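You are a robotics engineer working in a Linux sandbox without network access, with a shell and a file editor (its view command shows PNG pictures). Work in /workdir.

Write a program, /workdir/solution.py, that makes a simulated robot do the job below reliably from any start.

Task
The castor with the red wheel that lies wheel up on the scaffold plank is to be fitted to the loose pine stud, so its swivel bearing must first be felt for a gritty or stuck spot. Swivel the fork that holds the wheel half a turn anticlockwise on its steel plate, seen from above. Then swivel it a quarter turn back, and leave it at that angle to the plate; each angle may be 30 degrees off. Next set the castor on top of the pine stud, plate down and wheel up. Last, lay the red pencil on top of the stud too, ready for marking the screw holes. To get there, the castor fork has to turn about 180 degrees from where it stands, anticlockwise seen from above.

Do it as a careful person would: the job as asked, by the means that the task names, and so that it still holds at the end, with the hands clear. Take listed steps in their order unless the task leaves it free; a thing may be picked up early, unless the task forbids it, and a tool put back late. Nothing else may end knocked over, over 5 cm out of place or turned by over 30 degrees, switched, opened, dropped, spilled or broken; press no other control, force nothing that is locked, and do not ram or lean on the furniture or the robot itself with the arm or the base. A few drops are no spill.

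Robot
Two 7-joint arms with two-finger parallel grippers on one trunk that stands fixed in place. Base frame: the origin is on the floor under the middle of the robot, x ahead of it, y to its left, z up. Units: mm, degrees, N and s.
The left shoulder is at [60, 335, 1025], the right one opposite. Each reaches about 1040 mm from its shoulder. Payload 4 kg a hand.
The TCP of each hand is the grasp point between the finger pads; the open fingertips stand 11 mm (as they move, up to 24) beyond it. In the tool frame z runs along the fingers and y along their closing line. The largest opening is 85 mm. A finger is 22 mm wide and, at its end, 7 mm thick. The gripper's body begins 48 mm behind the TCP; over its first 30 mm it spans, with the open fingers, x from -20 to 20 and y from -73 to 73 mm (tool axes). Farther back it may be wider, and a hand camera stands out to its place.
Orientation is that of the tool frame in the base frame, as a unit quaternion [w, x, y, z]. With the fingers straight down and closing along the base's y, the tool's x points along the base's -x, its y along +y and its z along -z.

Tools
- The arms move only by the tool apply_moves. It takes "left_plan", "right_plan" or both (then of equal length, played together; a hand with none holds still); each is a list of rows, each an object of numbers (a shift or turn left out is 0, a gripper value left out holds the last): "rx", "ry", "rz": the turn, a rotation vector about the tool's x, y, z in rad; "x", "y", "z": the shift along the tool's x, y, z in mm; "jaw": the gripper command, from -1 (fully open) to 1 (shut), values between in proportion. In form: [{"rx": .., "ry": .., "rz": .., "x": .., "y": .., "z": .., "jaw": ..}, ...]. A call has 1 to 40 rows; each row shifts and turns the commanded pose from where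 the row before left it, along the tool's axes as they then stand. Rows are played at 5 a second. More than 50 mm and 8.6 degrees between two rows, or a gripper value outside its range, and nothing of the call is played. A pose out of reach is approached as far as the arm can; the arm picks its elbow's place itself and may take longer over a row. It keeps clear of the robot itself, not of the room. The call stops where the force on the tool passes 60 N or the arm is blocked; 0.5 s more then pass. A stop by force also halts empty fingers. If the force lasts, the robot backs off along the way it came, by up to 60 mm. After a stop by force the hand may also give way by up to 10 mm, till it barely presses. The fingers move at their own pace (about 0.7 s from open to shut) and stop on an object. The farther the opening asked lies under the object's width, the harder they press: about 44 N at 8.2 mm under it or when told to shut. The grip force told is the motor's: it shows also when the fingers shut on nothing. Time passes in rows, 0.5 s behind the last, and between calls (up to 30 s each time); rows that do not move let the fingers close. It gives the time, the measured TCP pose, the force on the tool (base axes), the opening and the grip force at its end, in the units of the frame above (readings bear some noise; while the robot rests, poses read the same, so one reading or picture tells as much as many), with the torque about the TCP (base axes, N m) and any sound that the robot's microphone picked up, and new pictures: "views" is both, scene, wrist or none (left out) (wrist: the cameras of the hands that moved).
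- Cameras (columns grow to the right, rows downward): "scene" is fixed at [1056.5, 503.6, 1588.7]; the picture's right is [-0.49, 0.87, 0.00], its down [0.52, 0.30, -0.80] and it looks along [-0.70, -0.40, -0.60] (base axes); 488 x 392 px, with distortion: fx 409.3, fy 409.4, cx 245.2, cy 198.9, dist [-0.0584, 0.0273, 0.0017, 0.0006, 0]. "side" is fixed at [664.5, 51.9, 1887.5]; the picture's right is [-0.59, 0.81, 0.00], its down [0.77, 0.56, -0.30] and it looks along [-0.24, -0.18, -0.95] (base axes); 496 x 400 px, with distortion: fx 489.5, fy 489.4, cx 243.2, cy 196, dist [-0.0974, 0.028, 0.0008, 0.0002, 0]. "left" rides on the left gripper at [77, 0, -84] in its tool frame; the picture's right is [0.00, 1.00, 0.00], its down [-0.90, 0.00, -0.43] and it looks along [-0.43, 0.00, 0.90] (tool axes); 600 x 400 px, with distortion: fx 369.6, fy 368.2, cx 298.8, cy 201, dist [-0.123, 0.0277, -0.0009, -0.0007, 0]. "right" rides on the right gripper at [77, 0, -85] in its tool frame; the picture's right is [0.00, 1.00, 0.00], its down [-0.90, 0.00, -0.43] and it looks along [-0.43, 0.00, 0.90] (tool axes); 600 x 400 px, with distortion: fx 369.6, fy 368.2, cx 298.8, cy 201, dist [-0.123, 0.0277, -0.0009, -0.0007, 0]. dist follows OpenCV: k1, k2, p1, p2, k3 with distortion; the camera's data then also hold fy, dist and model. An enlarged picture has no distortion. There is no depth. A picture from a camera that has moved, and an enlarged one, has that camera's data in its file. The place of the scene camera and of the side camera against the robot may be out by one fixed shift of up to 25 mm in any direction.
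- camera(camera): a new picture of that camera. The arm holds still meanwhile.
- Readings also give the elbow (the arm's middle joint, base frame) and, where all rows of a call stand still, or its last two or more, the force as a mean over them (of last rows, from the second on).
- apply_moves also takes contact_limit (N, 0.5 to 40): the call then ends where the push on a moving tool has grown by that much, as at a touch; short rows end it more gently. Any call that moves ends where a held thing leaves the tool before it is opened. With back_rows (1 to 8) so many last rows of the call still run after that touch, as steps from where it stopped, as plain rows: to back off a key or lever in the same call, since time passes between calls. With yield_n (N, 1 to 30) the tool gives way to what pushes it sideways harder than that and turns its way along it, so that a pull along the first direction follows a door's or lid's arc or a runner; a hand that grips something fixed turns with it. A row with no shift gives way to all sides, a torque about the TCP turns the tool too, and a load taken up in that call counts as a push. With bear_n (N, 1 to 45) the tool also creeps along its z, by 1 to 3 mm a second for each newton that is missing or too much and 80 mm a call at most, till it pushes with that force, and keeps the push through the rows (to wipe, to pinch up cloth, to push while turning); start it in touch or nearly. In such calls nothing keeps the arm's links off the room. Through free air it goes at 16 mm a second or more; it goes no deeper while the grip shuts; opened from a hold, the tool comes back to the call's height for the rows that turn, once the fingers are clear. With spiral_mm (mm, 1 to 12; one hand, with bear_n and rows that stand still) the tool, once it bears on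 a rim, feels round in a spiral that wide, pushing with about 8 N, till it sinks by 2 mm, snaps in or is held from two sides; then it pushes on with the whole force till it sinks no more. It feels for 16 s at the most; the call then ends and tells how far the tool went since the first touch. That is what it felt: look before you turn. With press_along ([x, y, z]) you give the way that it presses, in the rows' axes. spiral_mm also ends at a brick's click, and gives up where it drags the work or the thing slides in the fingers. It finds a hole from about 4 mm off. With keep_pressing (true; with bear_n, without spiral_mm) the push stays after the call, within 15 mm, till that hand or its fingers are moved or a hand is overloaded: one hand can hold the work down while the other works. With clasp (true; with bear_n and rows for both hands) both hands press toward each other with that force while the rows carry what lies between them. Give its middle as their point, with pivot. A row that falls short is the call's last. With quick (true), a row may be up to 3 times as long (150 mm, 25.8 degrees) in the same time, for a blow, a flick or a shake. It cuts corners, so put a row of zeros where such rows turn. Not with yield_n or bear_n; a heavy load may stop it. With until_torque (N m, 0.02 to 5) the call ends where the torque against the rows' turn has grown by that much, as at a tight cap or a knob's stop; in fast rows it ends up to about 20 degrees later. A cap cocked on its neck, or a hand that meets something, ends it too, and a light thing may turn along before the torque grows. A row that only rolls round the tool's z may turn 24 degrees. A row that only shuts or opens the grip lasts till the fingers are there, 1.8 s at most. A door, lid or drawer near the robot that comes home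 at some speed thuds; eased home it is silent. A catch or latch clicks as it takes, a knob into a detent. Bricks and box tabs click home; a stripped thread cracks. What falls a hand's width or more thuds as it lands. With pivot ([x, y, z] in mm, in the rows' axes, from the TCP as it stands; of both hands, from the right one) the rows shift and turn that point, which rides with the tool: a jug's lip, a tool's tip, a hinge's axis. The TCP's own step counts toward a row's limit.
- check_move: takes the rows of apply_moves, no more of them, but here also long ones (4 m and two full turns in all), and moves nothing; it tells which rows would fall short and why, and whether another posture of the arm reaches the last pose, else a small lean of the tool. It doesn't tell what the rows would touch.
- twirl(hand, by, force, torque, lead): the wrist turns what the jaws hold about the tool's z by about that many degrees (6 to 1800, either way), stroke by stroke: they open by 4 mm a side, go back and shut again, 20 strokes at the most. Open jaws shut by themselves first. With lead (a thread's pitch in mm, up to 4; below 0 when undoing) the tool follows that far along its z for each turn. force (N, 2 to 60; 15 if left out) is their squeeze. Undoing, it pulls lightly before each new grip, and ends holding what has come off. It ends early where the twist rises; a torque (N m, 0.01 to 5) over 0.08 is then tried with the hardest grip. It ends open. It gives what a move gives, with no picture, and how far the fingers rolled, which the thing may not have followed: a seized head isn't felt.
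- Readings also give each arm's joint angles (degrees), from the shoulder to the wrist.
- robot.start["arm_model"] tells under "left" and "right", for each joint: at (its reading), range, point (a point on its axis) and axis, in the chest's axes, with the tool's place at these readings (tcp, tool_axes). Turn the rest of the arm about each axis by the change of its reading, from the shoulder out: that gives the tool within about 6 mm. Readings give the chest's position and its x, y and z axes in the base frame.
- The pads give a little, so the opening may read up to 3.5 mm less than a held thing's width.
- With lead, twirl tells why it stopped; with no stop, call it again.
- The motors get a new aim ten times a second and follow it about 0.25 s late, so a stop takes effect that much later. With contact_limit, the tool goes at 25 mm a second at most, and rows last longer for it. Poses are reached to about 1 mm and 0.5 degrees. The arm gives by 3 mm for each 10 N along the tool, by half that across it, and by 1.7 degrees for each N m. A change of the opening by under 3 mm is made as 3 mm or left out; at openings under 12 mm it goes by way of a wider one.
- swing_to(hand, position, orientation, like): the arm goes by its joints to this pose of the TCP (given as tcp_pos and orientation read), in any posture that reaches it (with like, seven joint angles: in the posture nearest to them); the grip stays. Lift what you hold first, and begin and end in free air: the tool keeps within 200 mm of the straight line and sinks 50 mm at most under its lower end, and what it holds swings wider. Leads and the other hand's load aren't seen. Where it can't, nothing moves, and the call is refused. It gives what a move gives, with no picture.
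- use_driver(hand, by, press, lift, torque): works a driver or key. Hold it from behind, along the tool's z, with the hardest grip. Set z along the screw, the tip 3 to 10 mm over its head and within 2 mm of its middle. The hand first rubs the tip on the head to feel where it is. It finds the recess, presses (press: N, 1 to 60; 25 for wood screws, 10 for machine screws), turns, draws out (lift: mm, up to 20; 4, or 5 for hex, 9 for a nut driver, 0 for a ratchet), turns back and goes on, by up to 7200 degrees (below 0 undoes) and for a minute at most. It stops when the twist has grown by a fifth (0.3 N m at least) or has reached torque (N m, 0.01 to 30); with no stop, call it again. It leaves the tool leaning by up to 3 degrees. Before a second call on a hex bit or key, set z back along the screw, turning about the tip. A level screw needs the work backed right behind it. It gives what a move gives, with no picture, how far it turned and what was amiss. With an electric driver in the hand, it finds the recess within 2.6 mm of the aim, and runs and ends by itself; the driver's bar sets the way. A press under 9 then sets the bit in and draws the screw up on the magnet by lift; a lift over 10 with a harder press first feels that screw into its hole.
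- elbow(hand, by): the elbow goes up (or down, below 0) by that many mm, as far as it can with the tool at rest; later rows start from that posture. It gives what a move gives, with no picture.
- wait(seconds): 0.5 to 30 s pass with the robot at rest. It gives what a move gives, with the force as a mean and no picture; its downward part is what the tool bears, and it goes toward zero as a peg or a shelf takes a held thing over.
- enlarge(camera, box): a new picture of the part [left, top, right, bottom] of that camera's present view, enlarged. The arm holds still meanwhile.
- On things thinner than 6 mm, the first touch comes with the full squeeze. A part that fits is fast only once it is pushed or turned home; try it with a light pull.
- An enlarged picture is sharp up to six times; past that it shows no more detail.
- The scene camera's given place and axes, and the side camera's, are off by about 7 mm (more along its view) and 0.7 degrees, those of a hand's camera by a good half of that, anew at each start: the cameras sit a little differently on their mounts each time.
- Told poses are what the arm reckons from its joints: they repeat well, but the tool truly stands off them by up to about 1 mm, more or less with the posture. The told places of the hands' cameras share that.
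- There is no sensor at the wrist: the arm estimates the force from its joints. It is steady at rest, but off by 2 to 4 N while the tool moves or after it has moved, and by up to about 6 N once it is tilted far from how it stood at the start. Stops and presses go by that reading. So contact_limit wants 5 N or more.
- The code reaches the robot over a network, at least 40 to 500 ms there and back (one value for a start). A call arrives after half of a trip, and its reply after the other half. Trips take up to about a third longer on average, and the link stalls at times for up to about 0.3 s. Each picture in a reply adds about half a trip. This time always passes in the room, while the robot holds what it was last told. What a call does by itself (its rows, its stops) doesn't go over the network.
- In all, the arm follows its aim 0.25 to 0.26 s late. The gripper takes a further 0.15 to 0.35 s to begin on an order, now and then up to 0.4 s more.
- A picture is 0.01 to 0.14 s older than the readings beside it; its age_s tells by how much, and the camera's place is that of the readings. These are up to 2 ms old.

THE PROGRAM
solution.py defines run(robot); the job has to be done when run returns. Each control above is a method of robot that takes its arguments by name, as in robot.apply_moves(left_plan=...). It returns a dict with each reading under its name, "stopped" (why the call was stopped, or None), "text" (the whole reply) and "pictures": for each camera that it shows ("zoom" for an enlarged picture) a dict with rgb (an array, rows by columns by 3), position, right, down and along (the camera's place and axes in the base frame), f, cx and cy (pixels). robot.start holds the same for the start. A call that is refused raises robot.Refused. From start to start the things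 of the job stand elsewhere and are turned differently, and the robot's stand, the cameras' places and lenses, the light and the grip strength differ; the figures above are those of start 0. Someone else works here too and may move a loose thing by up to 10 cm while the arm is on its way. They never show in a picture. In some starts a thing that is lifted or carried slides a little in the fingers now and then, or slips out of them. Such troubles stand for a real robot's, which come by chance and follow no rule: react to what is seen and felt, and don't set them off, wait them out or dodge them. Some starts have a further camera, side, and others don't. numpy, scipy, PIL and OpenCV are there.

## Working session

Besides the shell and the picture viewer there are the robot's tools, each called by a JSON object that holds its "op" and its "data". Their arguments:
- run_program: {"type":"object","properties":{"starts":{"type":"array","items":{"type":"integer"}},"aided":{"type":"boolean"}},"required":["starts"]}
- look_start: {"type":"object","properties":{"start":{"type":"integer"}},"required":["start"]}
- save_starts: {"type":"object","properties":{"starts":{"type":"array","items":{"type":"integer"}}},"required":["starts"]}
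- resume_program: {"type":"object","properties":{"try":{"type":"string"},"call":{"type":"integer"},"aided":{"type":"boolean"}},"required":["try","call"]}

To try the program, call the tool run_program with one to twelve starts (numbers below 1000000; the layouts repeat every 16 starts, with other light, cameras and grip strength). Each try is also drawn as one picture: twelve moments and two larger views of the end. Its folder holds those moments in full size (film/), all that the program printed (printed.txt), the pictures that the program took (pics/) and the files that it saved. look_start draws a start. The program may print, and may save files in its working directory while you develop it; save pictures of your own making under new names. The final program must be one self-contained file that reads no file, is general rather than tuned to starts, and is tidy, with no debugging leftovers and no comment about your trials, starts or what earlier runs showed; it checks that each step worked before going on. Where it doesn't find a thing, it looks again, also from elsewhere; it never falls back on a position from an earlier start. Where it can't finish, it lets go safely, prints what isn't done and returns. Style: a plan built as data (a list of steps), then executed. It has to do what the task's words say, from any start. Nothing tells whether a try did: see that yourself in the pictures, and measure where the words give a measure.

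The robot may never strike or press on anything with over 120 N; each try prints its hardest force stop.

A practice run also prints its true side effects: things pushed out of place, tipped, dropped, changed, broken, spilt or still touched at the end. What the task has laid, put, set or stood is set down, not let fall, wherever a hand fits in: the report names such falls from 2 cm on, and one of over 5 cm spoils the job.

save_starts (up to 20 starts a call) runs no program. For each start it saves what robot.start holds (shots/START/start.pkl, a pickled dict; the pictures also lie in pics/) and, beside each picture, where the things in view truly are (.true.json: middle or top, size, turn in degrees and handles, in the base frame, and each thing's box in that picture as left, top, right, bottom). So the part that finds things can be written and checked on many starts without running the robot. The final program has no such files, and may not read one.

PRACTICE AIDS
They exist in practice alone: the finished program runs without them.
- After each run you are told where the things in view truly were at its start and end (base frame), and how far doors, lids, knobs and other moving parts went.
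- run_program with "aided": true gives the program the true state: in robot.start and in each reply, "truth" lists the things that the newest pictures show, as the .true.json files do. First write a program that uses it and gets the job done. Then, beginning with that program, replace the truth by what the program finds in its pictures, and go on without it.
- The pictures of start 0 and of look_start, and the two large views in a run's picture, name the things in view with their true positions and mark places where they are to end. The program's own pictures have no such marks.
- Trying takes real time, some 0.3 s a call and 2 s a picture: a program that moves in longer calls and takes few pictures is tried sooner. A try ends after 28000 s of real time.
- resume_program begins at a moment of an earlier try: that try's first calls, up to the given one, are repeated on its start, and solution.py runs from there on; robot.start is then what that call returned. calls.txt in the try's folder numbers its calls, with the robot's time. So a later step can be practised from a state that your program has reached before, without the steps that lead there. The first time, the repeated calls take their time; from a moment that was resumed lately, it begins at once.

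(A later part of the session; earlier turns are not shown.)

```bash
cd /workdir; cat dev/vision.py
```

```text
"""Swivels a castor's fork on its plate, then puts the castor and a pencil on a pine stud."""

import itertools
from collections import Counter
from dataclasses import dataclass, replace
from functools import partial
from typing import Callable

import cv2
import numpy as np
from scipy.optimize import least_squares
from scipy.spatial.transform import Rotation

# Sizes of the things of the job, in mm.
WHEEL_RADIUS, WHEEL_WIDTH, WHEEL_BEVEL = 35.0, 26.6, 1.5
AXLE_HEIGHT, TRAIL = 52.3, 18.0
FORK_WIDTH = 38.0
PLATE = (84.0, 64.0, 3.0)
STUD = (420.0, 89.0, 38.0)
PENCIL_LENGTH = 175.0
PENCIL_BODY = (152.0, 13.6, 7.0)

# The robot, in mm and degrees.
SHOULDER = np.array([60.0, 335.0, 1025.0])
WRIST_HEIGHT, WRIST_REACH, WRIST_SWING = 310.0, 715.0, 150.0
FULL_OPENING = 85.0
FINGERS_DOWN = np.diag([-1.0, 1.0, -1.0])
REST = {"x": 0.0}
PARK = (350.0, 430.0)
NEAREST_AIM = 440.0

# Heights of the TCP over the plank, or over what the thing rests on.
OVERVIEW_HEIGHT, CLEAR_HEIGHT, CASTOR_LOOK = 270.0, 160.0, 135.0
FORK_GRIP, PENCIL_GRIP = 50.0, 25.5

OVERVIEW_BACK = 150.0  # from the hand to what it looks at from above
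CASTOR_GAP, PENCIL_GAP = 22.0, 13.0  # between a carried thing and the stud's top
SPACING = 150.0  # between the middles of the castor and the pencil on the stud
LEAST_ROOM = 2.0  # beside a finger that goes down
ANGLE_TOLERANCE = 15.0
PLATE_EVIDENCE = 8.0
STUD_EVIDENCE, HALF_HIDDEN_STUD_EVIDENCE = 0.9, 0.65
SEARCH_SHIFTS = ((0, 0), (0, -180), (0, 180), (130, 0), (-100, 0), (0, -400), (0, 400))
MOST_STEPS = 50

UP = np.array([0.0, 0.0, 1.0])


# ---------------------------------------------------------------- geometry

def heading(yaw):
    return np.array([np.cos(np.radians(yaw)), np.sin(np.radians(yaw)), 0.0])


def spin(yaw):
    return np.column_stack([heading(yaw), heading(yaw + 90), UP])


def wrap(angle, period=360.0):
    return (angle + period / 2) % period - period / 2


def apart(a, b):
    """The level distance between two places."""
    return float(np.hypot(*(a - b)[:2]))


def box(x, y, z):
    """Corners of the box with these (low, high) spans."""
    return np.array(list(itertools.product(x, y, z)), float)


def centred_box(size):
    return box(*[(-s / 2, s / 2) for s in size])


def wheel_rims():
    turn = np.linspace(0, 2 * np.pi, 40, endpoint=False)
    rims = [(WHEEL_RADIUS, WHEEL_WIDTH / 2 - WHEEL_BEVEL), (WHEEL_RADIUS - WHEEL_BEVEL, WHEEL_WIDTH / 2)]
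    return np.array([(r * np.cos(a), side * w, r * np.sin(a))
                     for r, w in rims for side in (-1, 1) for a in turn])


WHEEL_SHAPE = wheel_rims()
PENCIL_SHAPE = centred_box(PENCIL_BODY)
STUD_EDGES = np.vstack([np.linspace(a, b, 60) for a, b in itertools.combinations(
    box((-STUD[0] / 2, STUD[0] / 2), (-STUD[1] / 2, STUD[1] / 2), (0,)), 2)])


@dataclass(frozen=True)
class Pose:
    """A place and a turn about the vertical."""
    pos: np.ndarray
    yaw: float

    def world(self, points):
        return np.asarray(points, float) @ spin(self.yaw).T + self.pos

    def local(self, points):
        return (np.asarray(points, float) - self.pos) @ spin(self.yaw)

    def at(self, z):
        return Pose(np.append(self.pos[:2], z), self.yaw)

    def toward(self, other, share):
        return Pose(self.pos + share * (other.pos - self.pos), self.yaw + share * (other.yaw - self.yaw))


def fingertip_reach(opening):
    """How far the fingertips stand beyond the TCP at this opening."""
    return float(np.interp(opening, [0, 15, 36, 55, 70, 85], [24, 24, 23, 20, 16.5, 11]))


# ---------------------------------------------------------------- pictures

class Shot:
    """A picture with its camera; for a hand's camera, also what the fingers hide."""

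    def __init__(self, picture, tool=None):
        self.rgb = cv2.GaussianBlur(picture["rgb"].astype(np.float32), (0, 0), 0.7) + 4.0
        self.origin = np.array(picture["position"], float)
        self.axes = np.array([picture[k] for k in ("right", "down", "along")], float)
        self.f = float(picture["f"])
        self.matrix = np.array([[self.f, 0, picture["cx"]],
                                [0, picture.get("fy", self.f), picture["cy"]], [0, 0, 1]], float)
        self.dist = np.array(picture.get("dist", np.zeros(5)), float)
        self.clear = np.ones(self.rgb.shape[:2], bool)
        if tool is not None:
            self.clear &= ~self.cover(self.finger_hulls(*tool))
        self.clear[:2] = self.clear[-2:] = self.clear[:, :2] = self.clear[:, -2:] = False
        red, green, blue = np.moveaxis(self.rgb, 2, 0)
        self.redness = (red - green - np.abs(green - blue)) / (red + 12)

    @staticmethod
    def finger_hulls(tcp, axes, opening):
        inner, tip = opening / 2 - 4, fingertip_reach(opening) + 3
        pad = np.vstack([box((-14, 14), (inner, inner + 16), (tip,)),
                         box((-17, 17), (inner, inner + 28), (tip - 48,))])
        link = np.vstack([box((-22, 22), (inner, inner + 30), (tip - 46,)), box((-22, 22), (8, 75), (-55,))])
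        return [(part * [1, side, 1]) @ axes.T + tcp for part in (pad, link) for side in (-1, 1)]

    def flat(self, points):
        """Undistorted picture coordinates, in pixels from the optical axis."""
        local = (np.asarray(points, float) - self.origin) @ self.axes.T
        return self.f * local[..., :2] / np.maximum(local[..., 2:], 5.0)

    def distort(self, flat):
        x, y = np.moveaxis(flat / self.f, -1, 0)
        k1, k2, p1, p2, k3 = self.dist
        r2 = np.minimum(x * x + y * y, 2.0)
        gain = 1 + r2 * (k1 + r2 * (k2 + r2 * k3))
        u = x * gain + 2 * p1 * x * y + p2 * (r2 + 2 * x * x)
        v = y * gain + 2 * p2 * x * y + p1 * (r2 + 2 * y * y)
        return np.stack([u, v], -1) * self.matrix[[0, 1], [0, 1]] + self.matrix[:2, 2]

    def pixels(self, points):
        return self.distort(self.flat(points))

    def undistort(self, pixels):
        pixels = np.asarray(pixels, np.float64).reshape(-1, 1, 2)
        return self.f * cv2.undistortPoints(pixels, self.matrix, self.dist)[:, 0]

    def ray(self, flat):
        """The line of sight, scaled to unit depth."""
        return np.append(flat / self.f, 1.0) @ self.axes

    def onto(self, point, z):
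        """Where the line of sight through a point meets this level."""
        return self.origin + (point - self.origin) * (z - self.origin[2]) / (point[2] - self.origin[2])

    def cover(self, bodies):
        """The pixels that these convex bodies cover."""
        mask = np.zeros(self.rgb.shape[:2], np.uint8)
        for body in bodies:
            ring = hull(np.clip(self.flat(body), -4 * self.f, 4 * self.f))
            share = np.linspace(0, 1, 8, endpoint=False)[None, :, None]
            ring = (ring[:, None] * (1 - share) + np.roll(ring, -1, 0)[:, None] * share).reshape(-1, 2)
            cv2.fillPoly(mask, [np.round(self.distort(ring)).astype(np.int32)], 1)
        return mask > 0

    def sample(self, image, points):
        """The values of an image at these points of the room (an array of rows by columns by 3)."""
        pixels = self.pixels(points).astype(np.float32)
        return cv2.remap(image.astype(np.float32), pixels, None, cv2.INTER_LINEAR)

    def red_blobs(self):
        mask = cv2.morphologyEx((self.redness > 0.3).astype(np.uint8), cv2.MORPH_CLOSE, disc(1))
        blobs = []
        for patch in patches(mask):
            if np.percentile(self.redness[patch], 80) > 0.42:
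                blobs += [Blob(self, part, patch & ~part) for part in split_off_sticks(patch)]
        return blobs


def disc(radius):
    return cv2.getStructuringElement(cv2.MORPH_ELLIPSE, (2 * round(radius) + 1,) * 2)


def grown(mask, radius):
    return cv2.dilate(mask.astype(np.uint8), disc(radius)) > 0


def outlines(mask):
    return cv2.findContours(mask.astype(np.uint8), cv2.RETR_EXTERNAL, cv2.CHAIN_APPROX_NONE)[0]


def patches(mask):
    """The connected parts of a mask with their holes filled, specks left out."""
    return [cv2.drawContours(np.zeros(mask.shape, np.uint8), [rim], -1, 1, -1) > 0
            for rim in outlines(mask) if cv2.contourArea(rim) >= 45]


def split_off_sticks(patch):
    """Parts a patch in which a long, thin thing touches a thick one."""
    depth = cv2.distanceTransform(patch.astype(np.uint8), cv2.DIST_L2, 3)
    radius = 0.65 * depth.max()
    thin = patch & (cv2.distanceTransform((depth < radius).astype(np.uint8), cv2.DIST_L2, 3) > radius + 2)
    sticks = [part for part in patches(thin) if max(cv2.minAreaRect(outlines(part)[0])[1]) > 4 * radius]
    return [patch] + sticks + patches(patch & ~np.any(sticks, axis=0)) if sticks else [patch]


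def hull(points):
    return points[cv2.convexHull(points.astype(np.float32), returnPoints=False)[:, 0]]


def outside(ring, points):
    """How far points lie outside a convex, anticlockwise ring (below 0: inside)."""
    edges = np.roll(ring, -1, 0) - ring
    normals = edges[:, ::-1] * [1, -1] / (np.linalg.norm(edges, axis=1, keepdims=True) + 1e-9)
    return (points @ normals.T - (ring * normals).sum(1)).max(1)


class Blob:
    """A red patch; its rim holds only the points that can lie on a convex body's outline."""

    def __init__(self, shot, area, neighbour):
        self.shot, self.area = shot, area
        self.clear = shot.clear & ~grown(neighbour, 3)
        rim = outlines(area)[0][:, 0]
        flat = shot.undistort(rim)
        self.ring = hull(flat)
        free = self.clear[rim[:, 1], rim[:, 0]]
        self.whole = free.mean() > 0.97
        flat = flat[free & (outside(self.ring, flat) > -1.8)]
        self.rim = flat[::max(1, len(flat) // 150)]


@dataclass(frozen=True)
class Sighting:
    pose: Pose
    misfit: float
    overlap: float
    blob: Blob


def fit_outline(blob, shape, guesses, height=None):
    """Fits a convex shape to a blob, from the best guesses; height is (expected z, its spread)."""
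    shot = blob.shot

    def gaps(p):
        return outside(hull(shot.flat(Pose(p[:3], p[3]).world(shape))), blob.rim) + 0.3

    def residuals(p, first):
        pull = [0.0] if height is None else [3 * (p[2] - height[0]) / height[1]]
        return np.concatenate([gaps(p), pull, 0.01 * (p - first)])

    def judge(p):
        pose = Pose(p[:3], wrap(p[3], 180))
        model, seen = shot.cover([pose.world(shape)]) & blob.clear, blob.area & blob.clear
        overlap = (model & seen).sum() / max(1, (model | seen).sum())
        allowed = max(1.5, 0.8 * shot.f / np.linalg.norm(pose.pos - shot.origin))
        return Sighting(pose, float(np.abs(gaps(p)).mean() / allowed), float(overlap), blob)

    starts = sorted((np.append(g.pos, g.yaw) for g in guesses), key=lambda p: np.abs(gaps(p)).mean())
    fits = [least_squares(residuals, p, args=(p,), loss="soft_l1", max_nfev=40, diff_step=1e-5).x
            for p in starts[:3]]
    return min(map(judge, fits), key=lambda s: s.misfit - s.overlap)


def see_wheels(shot, height=None, guess=None):
    """Upright wheels in a picture, the best first; the pose is the wheel's middle and its plane."""
    found = []
    for blob in shot.red_blobs():
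        (middle, sides, _) = cv2.minAreaRect(blob.ring.astype(np.float32))
        if len(blob.rim) < 25 or (blob.whole and max(sides) > 3.2 * min(sides)):
            continue
        depth = 2.06 * WHEEL_RADIUS * shot.f / max(sides)
        centre = shot.origin + depth * shot.ray(np.array(middle))
        guesses = [Pose(centre, yaw) for yaw in range(0, 180, 15)] + ([guess] if guess else [])
        sighting = fit_outline(blob, WHEEL_SHAPE, guesses, height)
        if sighting.misfit < 1 and sighting.overlap > 0.4:
            found.append(sighting)
    return sorted(found, key=lambda s: -s.blob.area.sum())


def see_pencils(shot, level, spread, guess=None):
    """Pencils that lie flat near this level, the best first; the pose is that of the red body."""
    found = []
    z = level + PENCIL_BODY[2] / 2
    for blob in shot.red_blobs():
        rays = np.array([shot.ray(p) for p in blob.ring])
        if len(blob.rim) < 25 or rays[:, 2].max() > -0.15:
            continue
        ground = shot.origin + rays * (z - shot.origin[2]) / rays[:, 2:]
        middle, sides, yaw = cv2.minAreaRect(ground[:, :2].astype(np.float32))
        if max(sides) < 2.5 * min(sides) or min(sides) > 2.5 * PENCIL_BODY[1]:
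            continue
        yaw += 90 * (sides[1] > sides[0])
        hidden = max(0.0, PENCIL_BODY[0] - max(sides)) / 2
        guesses = [Pose(np.append(middle, z) + k * hidden * heading(yaw), yaw) for k in (-1, 1)]
        sighting = fit_outline(blob, PENCIL_SHAPE, guesses + ([guess] if guess else []), (z, spread))
        if sighting.misfit < 1 and sighting.overlap > 0.55:
            found.append(sighting)
    return sorted(found, key=lambda s: -s.blob.area.sum())


def wheel_of(fork):
    """A fork's pose is at the foot of the swivel's axis and points the way the wheel trails."""
    return Pose(fork.world((TRAIL, 0, AXLE_HEIGHT)), fork.yaw)


def fork_of(axle, yaw):
    return Pose(axle - TRAIL * heading(yaw) - AXLE_HEIGHT * UP, yaw)


def wheel_shows(shot, fork):
    """Whether the picture is red where, and only where, this fork holds its wheel."""
    model = shot.cover([wheel_of(fork).world(WHEEL_SHAPE)]) & shot.clear
    red = (shot.redness > 0.3) & grown(model, 40) & shot.clear
    return (model & red).sum() > 0.77 * (model | red).sum()


def plate_evidence(shot, fork):
    """Edge evidence for the plate under this fork, at each whole degree of the plate's yaw."""
    hidden = shot.cover([wheel_of(fork).world(WHEEL_SHAPE * 1.04), fork.world(box((-16, 27), (-20, 20), (12, 60)))])
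    half_x, half_y = PLATE[0] / 2, PLATE[1] / 2
    edge = [((t, s * half_y), (0, s)) for s in (-1, 1) for t in np.arange(2 - half_x, half_x, 3.2)]
    edge += [((s * half_x, t), (s, 0)) for s in (-1, 1) for t in np.arange(2 - half_y, half_y, 3.2)]
    spots, normals = (np.pad(np.array(part, float), ((0, 0), (0, 1))) for part in zip(*edge))
    turns = np.array([spin(yaw).T for yaw in range(180)])
    layers = np.dstack([np.log(shot.rgb[..., 0] / shot.rgb[..., 2]), np.log(shot.rgb.sum(2)),
                        shot.clear & ~hidden])
    best = np.full(180, -np.inf)
    for shift in itertools.product(np.linspace(-3.6, 3.6, 7), repeat=2):
        middle = fork.pos + [*shift, 0.7 * PLATE[2]]
        inner, outer = (shot.sample(layers, middle + (spots + k * normals) @ turns) for k in (-1.6, 1.6))
        step = outer - inner
        evidence = np.tanh(step[..., 0] / 0.12) + 0.5 * np.tanh(np.abs(step[..., 1]) / 0.2) - 0.55
        best = np.maximum(best, (evidence * (np.minimum(inner, outer)[..., 2] > 0.99)).sum(1))
    return best


@dataclass(frozen=True)
class Castor:
    fork: Pose
    plate_yaw: float
    evidence: float

    @classmethod
    def best(cls, fork, evidence):
        return cls(fork, float(evidence.argmax()), float(evidence.max()))

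    @property
    def pos(self):
        return self.fork.pos

    @property
    def angle(self):
        """The fork's angle to the plate, which shows only up to half turns."""
        return wrap(self.fork.yaw - self.plate_yaw, 180)

    @property
    def wheel(self):
        return wheel_of(self.fork)

    @property
    def bodies(self):
        """Convex bodies that hold the plate, the fork and the wheel."""
        return [Pose(self.pos, self.plate_yaw).world(centred_box(PLATE) * 1.15),
                self.fork.world(box((-22, 30), (-24, 24), (0, 64))), self.wheel.world(WHEEL_SHAPE)]


def see_castor(sightings):
    """The castor from views of its wheel; where the plate shows tells on which side the axis is."""
    first = sightings[0].pose.yaw
    yaws = np.array([first + wrap(s.pose.yaw - first, 180) for s in sightings])
    axle = np.mean([s.pose.pos for s in sightings], axis=0)
    options = []
    for flip in (0, 180):
        evidence = [plate_evidence(s.blob.shot, fork_of(s.pose.pos, yaw + flip)) for s, yaw in zip(sightings, yaws)]
        options.append(Castor.best(fork_of(axle, yaws.mean() + flip), np.mean(evidence, axis=0)))
    return max(options, key=lambda castor: castor.evidence)


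def stud_map(shot, layers, middle, yaw, reach, cell):
    """Evidence for the stud's top at this yaw on a grid round middle; gives the best place on it."""
    half_x, half_y, band = STUD[0] / 2, STUD[1] / 2, max(4.0, cell)
    nx, ny = (int((reach + half + 3 * band) / cell) for half in (half_x, half_y))
    gx, gy = np.meshgrid(np.arange(-nx, nx + 1) * cell, np.arange(-ny, ny + 1) * cell)
    grid = Pose(middle, yaw).world(np.dstack([gx, gy, np.zeros_like(gx)]))
    pine, light, warm, seen = np.moveaxis(shot.sample(layers, grid), 2, 0)
    seen = (seen > 0.99).astype(np.float32)

    def moved(image, x, y):
        return np.roll(image, (-round(y / cell), -round(x / cell)), (0, 1))

    def mean(values, weight, x, y, doubt):
        size = (round(x / cell) | 1, round(y / cell) | 1)
        return cv2.blur(values * weight, size) / (cv2.blur(weight, size) + doubt)

    def border(x, y, length_x, length_y):
        dx, dy = np.sign(x) * band, np.sign(y) * band
        fall = sum(np.tanh((moved(layer, -dx, -dy) - moved(layer, dx, dy)) / scale)
                   for layer, scale in ((pine, 0.3), (light, 0.25))) / 2
        return moved(mean(fall, moved(seen, -dx, -dy) * moved(seen, dx, dy), length_x, length_y, 0.15), x, y)

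    sides = [border(0, s * half_y, STUD[0], band) for s in (-1, 1)]
    ends = sum(border(s * half_x, 0, band, STUD[1]) for s in (-1, 1))
    top = (STUD[0] - 30, STUD[1] - 30, 1e-5)
    level, square = (mean(warm ** n, seen, *top) for n in (1, 2))
    patchy = np.sqrt(np.maximum(square - level ** 2, 0))
    striped = sum(mean(np.minimum(np.abs(moved(pine, *d) - moved(pine, *-d)), 1),
                       moved(seen, *d) * moved(seen, *-d), *top) for d in 8 * np.eye(2))
    score = np.minimum(*sides) + 0.5 * sum(sides) + 0.5 * ends - 1.0 * patchy - 2.5 * striped
    score -= 1e-4 * np.hypot(gx, gy)
    score[(np.abs(gx) > reach) | (np.abs(gy) > reach)] = -np.inf
    spot = np.unravel_index(score.argmax(), score.shape)
    return float(score[spot]), Pose(grid[spot], yaw)


def see_stud(shot, middle, reach, yaws=range(0, 180, 3), hide=()):
    """The stud's top, level with middle and within reach of it: (evidence, pose)."""
    red, _, blue = np.moveaxis(shot.rgb, 2, 0)
    light = shot.rgb.sum(2)
    pine = np.log(np.maximum(red - blue, 0) + 0.03 * light)
    seen = shot.clear & ~shot.cover(hide) & ~grown(shot.redness > 0.3, 3)
    layers = np.dstack([pine, np.log(light), np.log(red / blue), seen])
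    _, pose = max((stud_map(shot, layers, middle, yaw, reach, 4.0) for yaw in yaws), key=lambda m: m[0])
    return max((stud_map(shot, layers, pose.pos, pose.yaw + turn, 10, 1.5) for turn in np.arange(-3, 3.1, 0.75)),
               key=lambda m: m[0])
```

```bash
cd /workdir; cat dev/job.py
```

```text
# ---------------------------------------------------------------- the arms

class Setback(Exception):
    """A step didn't work out; it may be tried again."""


class Arm:
    """An arm that works with its fingers straight down; its yaws count the wrist's whole turns."""

    def __init__(self, robot, side):
        self.robot, self.side, self.reply = robot, side, robot.start
        self.sign = 1 if side == "left" else -1
        self.shoulder = SHOULDER * [1, self.sign, 1]
        self.camera_shift = np.zeros(3)
        self.loaded = False

    def reading(self, name):
        return self.reply[f"{self.side}_{name}"]

    @property
    def axes(self):
        return Rotation.from_quat(np.roll(self.reading("orientation"), -1)).as_matrix()

    @property
    def pose(self):
        pos = np.array(self.reading("tcp_pos"), float)
        rough = self.middle_yaw(pos) - self.sign * self.reading("joint angles")[6]
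        x, y, _ = -self.axes[:, 0]
        return Pose(pos, rough + wrap(np.degrees(np.arctan2(y, x)) - rough))

    def middle_yaw(self, pos):
        """The yaw at which the wrist stands in the middle of its range."""
        x, y, _ = pos - self.shoulder
        return 180 + np.degrees(np.arctan2(y, x))

    def easy_yaw(self, pos, yaw, period):
        """Of the yaws that lie whole periods from this one, the one nearest that middle."""
        return self.middle_yaw(pos) + wrap(yaw - self.middle_yaw(pos), period)

    def overturn(self, pose):
        """By how many degrees a pose lies outside the range in which the wrist turns freely."""
        return max(0.0, abs(pose.yaw - self.middle_yaw(pose.pos)) - WRIST_SWING)

    def stretch(self, pos):
        """The share of its reach that the arm needs for this place."""
        return np.linalg.norm(pos + WRIST_HEIGHT * UP - self.shoulder) / WRIST_REACH

    def facing_ahead(self, pos, back=0.0):
        """A pose in reach, so far back from a place, with the camera facing away from the trunk."""
        middle = self.middle_yaw(pos)
        yaw = np.clip(180 - 180 * self.sign, middle - WRIST_SWING, middle + WRIST_SWING)
        pos = pos - back * heading(yaw)
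        room = np.sqrt(max(WRIST_REACH ** 2 - (pos[2] + WRIST_HEIGHT - self.shoulder[2]) ** 2, 0))
        pull = max(0.0, 1 - room / apart(pos, self.shoulder))
        return Pose(pos + pull * (self.shoulder - pos) * [1, 1, 0], yaw)

    def play(self, rows, **options):
        """Plays rows and gives the reason if they were stopped."""
        self.reply = self.robot.apply_moves(**{f"{self.side}_plan": rows}, **options)
        if self.loaded and (self.reading("width") < 3 or self.reading("finger_force") < 5):
            self.loaded = False
            raise Setback("what the hand held has slipped out")
        return self.reply["stopped"]

    def rows_to(self, goal, pace):
        start, axes = self.pose, self.axes
        tilt = Rotation.from_matrix((spin(start.yaw) @ FINGERS_DOWN).T @ axes).as_rotvec()
        turn = abs(goal.yaw - start.yaw) + np.degrees(np.linalg.norm(tilt))
        count = 1 + int(max(np.linalg.norm(goal.pos - start.pos) / pace, turn / 8))
        rows = []
        for share in np.arange(1, count + 1) / count:
            aim = (spin(start.toward(goal, share).yaw) @ FINGERS_DOWN
                   @ Rotation.from_rotvec((1 - share) * tilt).as_matrix())
            step = (*axes.T @ (goal.pos - start.pos) / count, *Rotation.from_matrix(axes.T @ aim).as_rotvec())
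            rows.append(dict(zip(("x", "y", "z", "rx", "ry", "rz"), map(float, step))))
            axes = aim
        return rows

    def move(self, goal, pace=40.0, within=25.0, **options):
        """Goes straight to a pose; with contact_limit, tells whether a touch ended the move."""
        for _ in range(2):
            rows = self.rows_to(goal, pace) + [REST]
            for first in range(0, len(rows), 40):
                stopped = self.play(rows[first:first + 40], **options)
                if stopped and "contact_limit" in options:
                    return True
                if stopped:
                    raise Setback(stopped)
            miss = np.linalg.norm(self.pose.pos - goal.pos)
            if miss < 2:
                break
        if miss > within or abs(self.pose.yaw - goal.yaw) > 8:
            raise Setback(f"the {self.side} hand can't get there")
        return False

    def reach_in(self, goal):
        """Goes slowly to a pose where nothing should touch the hand."""
        if self.move(goal, pace=5, within=3.5, contact_limit=8):
            raise Setback("something is in the way of the fingers")

    def feel_down(self, z):
        """Sinks till the hand or its load touches, and tells whether it did above this height."""
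        return self.move(self.pose.at(z), pace=3, contact_limit=6)

    def bear(self, rows, force):
        """Plays rows while the hand presses down."""
        stopped = self.play([REST] * 3 + rows, bear_n=force)
        if stopped:
            raise Setback(stopped)

    def twist(self, turn, force):
        if self.overturn(Pose(self.pose.pos, self.pose.yaw + turn)) > 35:
            raise Setback("the wrist is at the end of its range")
        count = 1 + int(abs(turn) / 8)
        self.bear([{"rz": float(-np.radians(turn) / count)}] * count, force)

    def open(self, opening):
        self.loaded = False
        self.play([{"jaw": float(1 - 2 * min(opening, FULL_OPENING) / FULL_OPENING)}])

    def grip(self, name, least, most):
        self.play([{"jaw": 1.0}])
        self.loaded = self.reading("width") > 3
        if not least < self.reading("width") < most:
            raise Setback(f"the fingers didn't close on the {name}")

    def shot_of(self, picture):
        position = np.array(picture["position"]) + spin(self.pose.yaw) @ self.camera_shift
        return Shot({**picture, "position": position}, (self.pose.pos, self.axes, self.reading("width")))

    def look(self):
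        return self.shot_of(self.robot.camera(camera=self.side)["pictures"][self.side])

    def align_camera(self, places, yaws, true_z):
        """Corrects the camera's place on the hand so that these sightings of one point agree; gives the point."""
        seen = np.array([complex(x, y) for x, y, _ in places])
        basis = np.column_stack([np.ones(len(seen)), -np.exp(1j * np.radians(yaws))])
        point, shift = np.linalg.lstsq(basis, seen, rcond=None)[0]
        rise = true_z - np.mean(places, axis=0)[2]
        if np.abs(basis @ (point, shift) - seen).max() > 3 or abs(rise) > 25:
            raise Setback("the views of the castor don't agree")
        self.camera_shift += (shift.real, shift.imag, rise)
        return np.array([point.real, point.imag, true_z])


def hand_room(hand, opening, points, pencil_at=None):
    """The least gap between points of the room and a hand, with a pencil if its place in it is given."""
    tips, links, knuckles = opening / 2 + 11, opening / 2 + 28, opening / 4 + 52
    parts = [((-12, -tips, -24), (12, tips, 15)), ((-18, -links, 15), (18, links, 48)),
             ((-20, -knuckles, 48), (20, knuckles, 95)), ((-40, -45, 78), (40, 45, 300)),
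             ((-102, -30, 62), (-40, 30, 300))]
    if pencil_at is not None:
        half = (PENCIL_LENGTH - PENCIL_BODY[0] / 2, PENCIL_BODY[1] / 2, PENCIL_BODY[2] / 2)
        parts.append((pencil_at - half, pencil_at + half))
    local = hand.local(points)
    return min(np.linalg.norm(local - np.clip(local, low, high), axis=1).min() for low, high in parts)


def home_in(look, aim, tolerance):
    """Aims look at what it finds till that lies where it is aimed; gives None if it loses the thing."""
    for _ in range(3):
        found = look(aim)
        if found is None or apart(found.pos, aim) < tolerance:
            return found
        aim = found.pos
    return None


def search(name, look, near):
    """Looks for a thing where it should be, then from elsewhere."""
    for x, y in SEARCH_SHIFTS:
        found = home_in(look, near + (x, y, 0), 50)
        if found:
            return found
    raise Setback(f"the {name} is nowhere in sight")


# ---------------------------------------------------------------- the job

class Job:
    """What is known of the things, and the actions and checks that the plan is made of."""

    def __init__(self, robot):
        self.arms = [Arm(robot, "left"), Arm(robot, "right")]
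        self.hint = self.first_glimpse(robot.start["pictures"])
        self.arm = min(self.arms, key=lambda arm: arm.stretch(self.hint))
        self.level = self.hint[2]
        self.castor = self.stud = self.pencil = self.shot = None
        self.turned = 0.0
        self.furthest = None
        self.surveyed = self.level_felt = False

    @property
    def top(self):
        return self.level + STUD[2]

    def first_glimpse(self, pictures):
        """Where the castor seems to stand in the first pictures; else the ground in front of the hands."""
        arms = {arm.side: arm for arm in self.arms}
        shots = [arms[name].shot_of(picture) if name in arms else Shot(picture) for name, picture in pictures.items()]
        hands = min(arm.pose.pos[2] for arm in self.arms)
        castors = [see_castor([sighting]) for shot in shots for sighting in see_wheels(shot)]
        castors = [castor for castor in castors if castor.evidence > 0 and castor.pos[0] > 0
                   and castor.pos[2] < hands and min(arm.stretch(castor.pos) for arm in self.arms) < 1.2]
        if castors:
            return max(castors, key=lambda castor: castor.evidence).pos
        return np.array([0.7 * WRIST_REACH, 0.0, hands - CLEAR_HEIGHT])

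    # Getting about.

    def employ(self, *places):
        """Changes arms if these places need it, and puts the idle one out of the way."""
        if max(map(self.arm.stretch, places)) > 0.95:
            self.arm = min(self.arms, key=lambda arm: max(map(arm.stretch, places)))
        for arm in self.arms:
            if arm is not self.arm and arm.sign * arm.pose.pos[1] < PARK[1] - 30:
                self.travel(arm, arm.facing_ahead(np.array([PARK[0], arm.sign * PARK[1], self.level + OVERVIEW_HEIGHT])))
        return self.arm

    def rise(self, arm):
        if arm.pose.pos[2] < self.level + CLEAR_HEIGHT - 30:
            arm.move(arm.pose.at(self.level + CLEAR_HEIGHT), pace=25)

    def travel(self, arm, goal):
        """Takes an empty, open hand over everything to a pose."""
        self.rise(arm)
        if arm.reading("width") < FULL_OPENING - 4:
            arm.open(FULL_OPENING)
        arm.move(goal)

    def release(self):
        self.arm.open(self.arm.reading("width") + 22)
        self.rise(self.arm)

    def let_go(self):
        """Sets down what the hand holds and takes the hand clear."""
        self.surveyed = False
        if self.arm.loaded:
            self.arm.feel_down(self.level + PENCIL_GRIP - 3)
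        self.release()

    # Looking.

    def overview(self, aim):
        pos = np.array([max(aim[0], NEAREST_AIM), aim[1], self.level + OVERVIEW_HEIGHT])
        arm = self.employ(pos - OVERVIEW_BACK * heading(0))
        self.travel(arm, arm.facing_ahead(pos, OVERVIEW_BACK))
        self.shot = arm.look()
        return self.shot

    def look_for_castor(self, aim):
        castors = [see_castor([sighting]) for sighting in see_wheels(self.overview(aim))]
        return max((c for c in castors if c.evidence > PLATE_EVIDENCE), key=lambda c: c.evidence, default=None)

    def look_for_stud(self, aim):
        return self.stud_in(self.overview(aim), aim, 320, range(-90, 90, 3), STUD_EVIDENCE)

    def look_for_pencil(self, aim):
        return self.pencil_in(self.overview(aim), aim)

    def stud_in(self, shot, near, reach, yaws, least):
        evidence, stud = see_stud(shot, np.append(near[:2], self.top), reach, yaws, self.castor.bodies)
        return Pose(stud.pos, wrap(stud.yaw, 180)) if evidence > least else None

    def pencil_in(self, shot, near, guess=None):
        """The pencil nearest a place, lying on the stud or on the plank."""
        wheel = shot.cover([self.castor.wheel.world(1.2 * WHEEL_SHAPE)])
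        pencils = []
        for sighting in see_pencils(shot, self.level, 12, guess):
            if wheel[sighting.blob.area].mean() < 0.5:
                high, low = (shot.onto(sighting.pose.pos, z + PENCIL_BODY[2] / 2) for z in (self.top, self.level))
                pencils.append(Pose(high if self.over_stud(high, 0) else low, sighting.pose.yaw))
        return min(pencils, key=lambda pencil: apart(pencil.pos, near), default=None)

    def over_stud(self, points, margin):
        return bool(np.all(np.abs(self.stud.local(points)[..., :2]) < np.array(STUD[:2]) / 2 - margin))

    def sight_wheel(self):
        """A close look at the wheel, which should stand about where it was."""
        wheel = self.castor.wheel
        for sighting in see_wheels(self.arm.look(), guess=wheel):
            if apart(sighting.pose.pos, wheel.pos) < 30 and abs(wrap(sighting.pose.yaw - wheel.yaw, 180)) < 15:
                return sighting
        raise Setback("the castor isn't where it was")

    def note_castor(self, castor, swivel=0.0):
        """Keeps count of the fork's turn on its plate, which should have changed by swivel."""
        if self.furthest is not None:
            self.turned += swivel + wrap(castor.angle - self.castor.angle - swivel, 180)
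        self.castor = castor

    def survey(self):
        near = self.castor.pos if self.castor else self.hint
        self.note_castor(search("castor", self.look_for_castor, near))
        if not self.level_felt:
            self.level = self.castor.pos[2]
        self.stud = search("stud", self.look_for_stud, (self.stud or self.castor).pos)
        self.pencil = self.pencil_in(self.shot, self.stud.pos)
        self.surveyed = True

    def feel_level(self):
        """Touches the stud lightly: the cameras tell heights too roughly for the flat pencil."""
        opening = 15
        tips = fingertip_reach(opening)
        above = self.stud.at(self.level + CLEAR_HEIGHT).pos
        arm = self.employ(above)
        self.travel(arm, arm.facing_ahead(above))
        arm.open(opening)
        arm.move(arm.pose.at(self.top + tips + 25))
        if not arm.feel_down(self.top + tips - 18) or arm.pose.pos[2] > self.top + tips + 18:
            raise Setback("the stud wasn't felt where it was seen")
        self.level, self.level_felt = arm.pose.pos[2] - tips - STUD[2], True
        self.stud = self.stud.at(self.top)
        self.rise(arm)

    # The castor.

    def footing(self):
        """The height of what the castor stands on."""
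        return self.top if self.over_stud(self.castor.pos, 0) else self.level

    def held_fork(self, turn):
        """The pose of the fork in the fingers, once the hand has turned by so much."""
        hand = self.arm.pose
        return Pose(hand.pos - FORK_GRIP * UP, hand.yaw + 180 * round((self.castor.fork.yaw + turn - hand.yaw) / 180))

    def grip_fork(self, anticlockwise):
        """Looks at the castor from three sides, then takes its fork on the swivel's axis."""
        fork, foot = self.castor.fork, self.footing()
        above = fork.at(foot + CASTOR_LOOK).pos
        arm = self.employ(above, self.stud.at(self.level + CLEAR_HEIGHT).pos)
        yaws = arm.easy_yaw(above, fork.yaw + 90, 180) + np.array([90, 0, -90]) * (1 if anticlockwise else -1)
        sightings = []
        for yaw in yaws:
            self.travel(arm, Pose(above, yaw))
            sightings.append(self.sight_wheel())
        axle = arm.align_camera([sighting.pose.pos for sighting in sightings], yaws, foot + AXLE_HEIGHT)
        castor = see_castor(sightings)
        fork = fork_of(axle, castor.fork.yaw)
        self.note_castor(replace(castor, fork=fork))
        grip = Pose(fork.pos, yaws[-1] + wrap(fork.yaw - yaws[-1], 180))
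        arm.move(grip.at(foot + CASTOR_LOOK - 15))
        arm.open(FORK_WIDTH + 22)
        arm.reach_in(grip.at(foot + FORK_GRIP))
        if not wheel_shows(arm.look(), fork):
            raise Setback("the castor isn't between the fingers")
        arm.grip("fork", FORK_WIDTH - 4, FORK_WIDTH + 4)

    def swivel(self, goal):
        """Turns the fork to this angle from where it first stood, pressing the plate down so that it stays."""
        if not self.arm.loaded:
            self.grip_fork(anticlockwise=goal > self.turned)
        self.furthest = self.furthest or 0.0
        force = 12.0
        for _ in range(7):
            missing = goal - self.turned
            if abs(missing) < 7:
                break
            turn, before = missing / np.ceil(abs(missing) / 65), self.turned
            self.arm.twist(turn, force)
            fork = self.held_fork(turn)
            castor = Castor.best(fork, plate_evidence(self.arm.look(), fork))
            if castor.evidence < PLATE_EVIDENCE:
                raise Setback("the plate doesn't show under the fork")
            self.note_castor(castor, turn)
            self.furthest = max(self.furthest, self.turned)
            if abs(self.turned - before - turn) > 12:
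                force = 25.0

    def half_turned(self):
        return (self.furthest or 0.0) > 180 - ANGLE_TOLERANCE

    def quarter_back(self):
        return self.half_turned() and abs(self.turned - 90) < ANGLE_TOLERANCE

    def castor_place(self):
        """Where along the stud the castor goes: in reach, with room for the pencil and far from where that lies."""
        def above(along):
            return self.stud.world((along, 0, CLEAR_HEIGHT - STUD[2]))

        def stretch(along):
            beside = above(along - np.sign(along) * SPACING)
            return max(1.0, self.arm.stretch(above(along)), min(arm.stretch(beside) for arm in self.arms))

        halves = sorted((60, -60), key=lambda along: -apart(above(along), self.pencil.pos) if self.pencil else 0)
        return min(halves + [-SPACING], key=stretch)

    def hold_over_stud(self, aim):
        """Holds the castor over its place on a stud that lies at aim, and looks for the stud from there."""
        arm, hand = self.arm, self.arm.pose
        self.stud = Pose(aim, self.stud.yaw)
        pos = self.stud.world((self.castor_place(), 0, CASTOR_GAP + FORK_GRIP))
        least = wrap(self.stud.yaw - self.castor.plate_yaw, 180)
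        turn = min((least, least - np.sign(least) * 180), key=lambda t: arm.overturn(Pose(pos, hand.yaw + t)))
        arm.move(Pose(pos, hand.yaw + turn), pace=30)
        self.castor = replace(self.castor, fork=self.held_fork(turn), plate_yaw=self.castor.plate_yaw + turn)
        stud = self.stud_in(arm.look(), aim, 130, self.stud.yaw + np.arange(-45, 46, 3), HALF_HIDDEN_STUD_EVIDENCE)
        if stud is None:
            return None
        along = stud.local(aim)[0]  # its ends don't show from here
        self.stud = Pose(stud.world((along, 0, 0)), stud.yaw)
        return self.stud

    def set_castor(self):
        if not self.arm.loaded:
            self.grip_fork(anticlockwise=False)
        arm = self.arm
        lifted = arm.pose.at(self.top + CASTOR_GAP + FORK_GRIP)
        arm.move(lifted, pace=15)
        if not home_in(self.hold_over_stud, self.stud.pos, 20):
            arm.move(lifted, pace=30)
            raise Setback("the stud doesn't show under the castor")
        along, _, height = self.stud.local(arm.pose.pos)
        arm.move(Pose(self.stud.world((along, 0, height)), arm.pose.yaw))
        if not arm.feel_down(self.top + FORK_GRIP - 6):
            raise Setback("the stud isn't under the castor")
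        self.release()
        self.survey()

    def castor_set(self):
        if not self.surveyed:
            return False
        along, across, height = np.abs(self.stud.local(self.castor.pos))
        return across < 18 and 35 < along < (STUD[0] - PLATE[0]) / 2 and height < 28

    # The pencil.

    def pencil_place(self):
        along = self.stud.local(self.castor.pos)[0]
        along = np.clip(along - np.sign(along) * SPACING, -115, 115)
        return self.stud.world((along, 0, PENCIL_BODY[2] / 2))

    def hand_at_place(self, grip):
        """The pose of the hand that puts the pencil, taken with this grip, on its place along the stud."""
        yaw = grip.yaw + wrap(self.stud.yaw - grip.yaw, 180)
        return Pose(Pose(self.pencil_place(), yaw).world(-grip.local(self.pencil.pos)), yaw)

    def choose_pencil_grip(self):
        """The grip with the most room round the hand: (room, pose, opening)."""
        arm, castor = self.arm, np.vstack(self.castor.bodies)
        beside = np.vstack([castor, self.stud.world(STUD_EDGES)]) if self.pencil.pos[2] < self.top else castor
        options = []
        for opening, along, flip in itertools.product((44, 28), range(-60, 61, 15), (0, 180)):
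            pos = self.pencil.world((along, 0, PENCIL_GRIP - PENCIL_BODY[2] / 2))
            grip = Pose(pos, arm.easy_yaw(pos, self.pencil.yaw + flip, 360))
            place = self.hand_at_place(grip)
            room = min(hand_room(grip, opening, beside), hand_room(place, opening, castor))
            effort = 0.3 * (arm.overturn(grip) + arm.overturn(place)) + 0.003 * abs(grip.yaw - arm.pose.yaw)
            options.append((min(room, 15) + 0.25 * opening - 0.06 * abs(along) - effort, room, grip, opening))
        return max(options, key=lambda option: (option[1] > LEAST_ROOM, option[0]))[1:]

    def watch_pencil(self, along, across):
        """Checks that the pencil still lies within these distances of where it was."""
        pencil = self.pencil_in(self.arm.look(), self.pencil.pos, self.pencil)
        if (pencil is None or np.any(np.abs(self.pencil.local(pencil.pos)[:2]) > (along, across))
                or abs(wrap(pencil.yaw - self.pencil.yaw, 180)) > 10):
            raise Setback("the pencil isn't where it was")
        return pencil

    def draw_pencil_out(self):
        """With the fingertips on it, draws the pencil away from the stud's side."""
        arm = self.arm
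        along, across, _ = self.stud.local(self.pencil.pos)
        side = np.sign(across)
        along += 15 * np.sign(along - self.stud.local(self.castor.pos)[0])
        pos = self.stud.world((along, side * max(abs(across), STUD[1] / 2 + 16), 0))
        press = Pose(pos, arm.easy_yaw(pos, self.stud.yaw - 90 * side, 360))
        self.travel(arm, press.at(self.level + CLEAR_HEIGHT))
        arm.open(0)
        arm.feel_down(self.level + fingertip_reach(0))
        arm.bear([{"x": 5.0}] * 10, 6)
        self.rise(arm)

    def grip_pencil(self):
        """Takes the pencil, looking again on the way down, and gives the pose of the grip."""
        clear = self.level + CLEAR_HEIGHT
        arm = self.employ(self.pencil.at(clear).pos, np.append(self.pencil_place()[:2], clear))
        self.travel(arm, self.choose_pencil_grip()[1].at(clear))
        self.pencil = self.watch_pencil(35, 25)
        room, grip, opening = self.choose_pencil_grip()
        if room < LEAST_ROOM:
            self.draw_pencil_out()
            raise Setback("the pencil lay too close to the stud")
        arm.move(grip.at(clear))
        arm.open(opening)
        arm.reach_in(grip.at(grip.pos[2] + 30))
        self.watch_pencil(25, opening / 2 - 8)
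        arm.reach_in(grip)
        self.watch_pencil(30, opening / 2 - 5)
        arm.grip("pencil", 4, PENCIL_BODY[1] + 5)
        return grip

    def way_round_castor(self, start, end, pencil_at):
        """The most direct way on which the hand and the pencil keep clear of the castor."""
        def via(along, across, yaw):
            return Pose(self.stud.world((along, across, height)), yaw)

        def room(way):
            poses = [a.toward(b, share) for a, b in zip([start] + way, way) for share in np.linspace(0, 1, 20)]
            return min(25, *(hand_room(pose, PENCIL_BODY[1], castor, pencil_at) for pose in poses))

        castor = np.vstack(self.castor.bodies)
        (x0, y0, height), (x1, _, _) = self.stud.local([start.pos, end.pos])
        wide = np.copysign(max(abs(y0), 180), y0)
        return max(([end], [via(x1, y0, end.yaw), end], [via(x0, wide, start.yaw), via(x1, wide, end.yaw), end]),
                   key=lambda way: round(room(way)))

    def lay_pencil(self):
        self.pencil = search("pencil", self.look_for_pencil, (self.pencil or self.stud).pos)
        if self.pencil_laid():
            return
        grip = self.grip_pencil()
        arm, place = self.arm, self.hand_at_place(grip)
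        height = place.pos[2] + PENCIL_GAP
        arm.move(grip.at(height), pace=15)
        for pose in self.way_round_castor(grip.at(height), place.at(height), grip.local(self.pencil.pos)):
            arm.move(pose, pace=30)
        if not arm.feel_down(place.pos[2] - 6):
            raise Setback("the stud isn't under the pencil")
        self.release()
        self.survey()

    def pencil_laid(self):
        if not self.surveyed or self.pencil is None:
            return False
        ends = self.pencil.world([(side * PENCIL_BODY[0] / 2, 0, 0) for side in (-1, 1)])
        return self.pencil.pos[2] > self.top and self.over_stud(ends, 7)

    # The end.

    def hands_clear(self):
        return all(not arm.loaded and arm.pose.pos[2] > self.level + CLEAR_HEIGHT - 30 for arm in self.arms)


# ---------------------------------------------------------------- the plan

@dataclass(frozen=True)
class Step:
    name: str
    action: Callable
    check: Callable
    tries: int = 5


PLAN = [
    Step("find the castor and the stud", Job.survey, lambda job: job.surveyed, tries=2),
    Step("feel the height of the stud", Job.feel_level, lambda job: job.level_felt),
    Step("swivel the fork half a turn anticlockwise", partial(Job.swivel, goal=180), Job.half_turned),
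    Step("swivel the fork a quarter turn back", partial(Job.swivel, goal=90), Job.quarter_back),
    Step("set the castor on the stud", Job.set_castor, Job.castor_set),
    Step("lay the pencil on the stud", Job.lay_pencil, Job.pencil_laid, tries=7),
    Step("take the hands clear", Job.let_go, Job.hands_clear),
]


def run(robot):
    """Always does the first step whose check fails, so a step that has come undone is done again."""
    job, failures = Job(robot), Counter()

    def attempt(name, action, check=lambda _: True):
        try:
            action(job)
            if not check(job):
                raise Setback("its check failed")
        except (Setback, robot.Refused) as trouble:
            print(f"Trying to {name}: {trouble}")
            return False
        return True

    def left_to_do():
        return [step for step in PLAN if not step.check(job)]

    for _ in range(MOST_STEPS):
        step = next(iter(left_to_do()), None)
        if step is None or failures[step] == step.tries:
            break
        if not attempt(step.name, step.action, step.check):
            failures[step] += 1
            attempt("let go", Job.let_go)
    undone = [step.name for step in left_to_do()]
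    if not job.hands_clear():
        attempt("let go", Job.let_go)
    print("Not done: " + "; ".join(undone) if undone else "Done.")
```

```bash
cd /workdir; cat dev/debug.py; for s in 107 109 110; do echo "== $s"; grep -n "pencil_in\|Trying\|SETBACK\|isn't" runs/011_start$s/trace.txt | cut -c1-220; cat runs/011_start$s/printed.txt; done; ls runs/011_start107
```

```text
import pickle, sys
_LOG = []
def _t(*a):
    with open('trace.txt', 'a') as f:
        f.write(' '.join(str(x) for x in a) + '\n')
def _r(v):
    return None if v is None else [round(float(x), 1) for x in v]
def _caller():
    f, names = sys._getframe(2), []
    while f and f.f_code.co_name not in ('attempt', 'run'):
        if not f.f_code.co_name.startswith(('_', '<')): names.append(f.f_code.co_name)
        f = f.f_back
    return '/'.join(names[::-1])
_play = Arm.play
def _play2(self, rows, **o):
    try:
        return _play(self, rows, **o)
    finally:
        r = self.reply
        _t(r['time'], self.side[0], _caller(), len(rows), 'P', _r(self.pose.pos), round(self.pose.yaw, 1), 'F', _r(self.reading('force')),
           'w', self.reading('width'), self.reading('finger_force'), 'q', [round(x) for x in self.reading('joint angles')], (r['stopped'] or '')[-60:], r.get('sound', r.get('sounds', '')))
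Arm.play = _play2
def _look(self):
    rep = self.robot.camera(camera=self.side)
    p = rep['pictures'][self.side]
    q = {k: v for k, v in p.items() if k != 'rgb'}
    q.update(png=cv2.imencode('.png', p['rgb'])[1].tobytes(), cam=self.side, tag=_caller(), time=self.reply['time'], shift=self.camera_shift.copy(),
             truth={x['name']: x for x in rep.get('truth') or []}, **{k: self.reply[self.side + '_' + k] for k in ('tcp_pos', 'orientation', 'width')})
    with open('log.pkl', 'ab') as f:
        pickle.dump(q, f)
    _LOG.append(1)
    _t('   pic', len(_LOG) - 1, q['tag'], {k[:10]: (_r(v.get('pivot', v['centre'])), v.get('now', v.get('yaw'))) for k, v in q['truth'].items() if k in ('castor fork', 'pine stud', 'carpenter pencil')} or '')
    return self.shot_of(p)
Arm.look = _look
def _wrap(cls, name, show):
    old = getattr(cls, name)
    def _new(self, *a, **k):
        out = old(self, *a, **k)
        _t('     ', name, show(self, out))
        return out
    setattr(cls, name, _new)
_p = lambda p: None if p is None else (_r(p.pos), round(float(p.yaw), 1))
_wrap(Job, 'note_castor', lambda j, o: (_p(j.castor.fork), j.castor.plate_yaw, 'ev', round(j.castor.evidence), 'turned', round(float(j.turned), 1)))
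_wrap(Job, 'pencil_in', lambda j, o: _p(o))
_wrap(Job, 'first_glimpse', lambda j, o: _r(o))
_wrap(Job, 'feel_level', lambda j, o: j.level)
_wrap(Job, 'choose_pencil_grip', lambda j, o: (round(float(o[0])), _p(o[1]), o[2]))
_wrap(Job, 'way_round_castor', lambda j, o: len(o))
_wrap(Arm, 'align_camera', lambda a, o: _r(a.camera_shift))
_see_stud = see_stud
def see_stud(*a):
    e, p = _see_stud(*a); _t('      see_stud', round(e, 2), _p(p)); return e, p
import builtins
def print(*a):
    builtins.print(*a); _t('!!', *a)
_ws = wheel_shows
def wheel_shows(shot, fork):
    model = shot.cover([wheel_of(fork).world(WHEEL_SHAPE)]) & shot.clear
    red = (shot.redness > 0.3) & grown(model, 40) & shot.clear
    _t('      wheel_shows', round((model & red).sum() / (model | red).sum(), 2)); return _ws(shot, fork)
== 107
12:      pencil_in ([571.4, -201.4, 853.7], 3.3)
67:      pencil_in ([573.1, -202.2, 864.6], 2.6)
70:      pencil_in ([572.2, -201.5, 864.6], 2.6)
74:      pencil_in ([572.5, -200.6, 864.6], 2.5)
80:      pencil_in ([631.3, -238.2, 864.6], 3.1)
81:!! Trying to lay the pencil on the stud: the pencil isn't where it was
91:      pencil_in ([610.0, -241.5, 864.6], 3.8)
94:      pencil_in ([607.1, -238.8, 864.6], 3.2)
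98:      pencil_in ([607.3, -238.4, 864.6], 3.2)
104:      pencil_in ([606.5, -238.7, 864.6], 3.3)
107:      pencil_in ([605.8, -238.8, 864.6], 3.3)
123:      pencil_in ([622.9, -80.5, 902.6], 1.3)
Trying to lay the pencil on the stud: the pencil isn't where it was
Done.
== 109
12:      pencil_in ([536.1, -205.8, 856.9], -6.7)
65:      pencil_in ([529.7, -202.2, 863.6], -6.1)
68:      pencil_in ([529.5, -201.4, 863.6], -6.1)
72:      pencil_in ([527.8, -201.4, 863.6], -6.2)
78:      pencil_in ([609.7, -238.8, 863.6], -6.2)
79:!! Trying to lay the pencil on the stud: the pencil isn't where it was
89:      pencil_in ([614.3, -239.7, 863.6], -6.0)
92:      pencil_in ([611.9, -239.0, 863.6], -6.0)
96:      pencil_in ([610.8, -238.6, 863.6], -6.1)
102:      pencil_in ([610.1, -238.6, 863.6], -6.1)
105:      pencil_in ([609.7, -238.3, 863.6], -6.2)
121:      pencil_in ([442.8, -85.5, 901.6], 2.5)
Trying to lay the pencil on the stud: the pencil isn't where it was
Done.
== 110
12:      pencil_in ([592.9, -229.8, 864.6], -11.6)
65:      pencil_in None
68:      pencil_in None
71:      pencil_in ([593.8, -223.6, 863.9], -11.6)
74:      pencil_in ([593.2, -224.2, 863.9], -11.6)
78:      pencil_in ([592.2, -226.7, 863.9], -11.5)
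84:      pencil_in ([622.5, -232.5, 863.9], -11.6)
85:!! Trying to lay the pencil on the stud: the pencil isn't where it was
96:      pencil_in None
99:      pencil_in None
102:      pencil_in ([624.3, -229.8, 863.9], -11.5)
105:      pencil_in ([622.9, -231.0, 863.9], -11.5)
109:      pencil_in ([621.3, -233.3, 863.9], -11.6)
115:      pencil_in ([620.8, -232.7, 863.9], -11.5)
118:      pencil_in ([620.5, -232.3, 863.9], -11.6)
133:      pencil_in ([614.4, -75.1, 901.9], 2.8)
Trying to lay the pencil on the stud: the pencil isn't where it was
Done.
calls.txt
film
film.png
log.pkl
pics
printed.txt
solution.py
trace.txt
```

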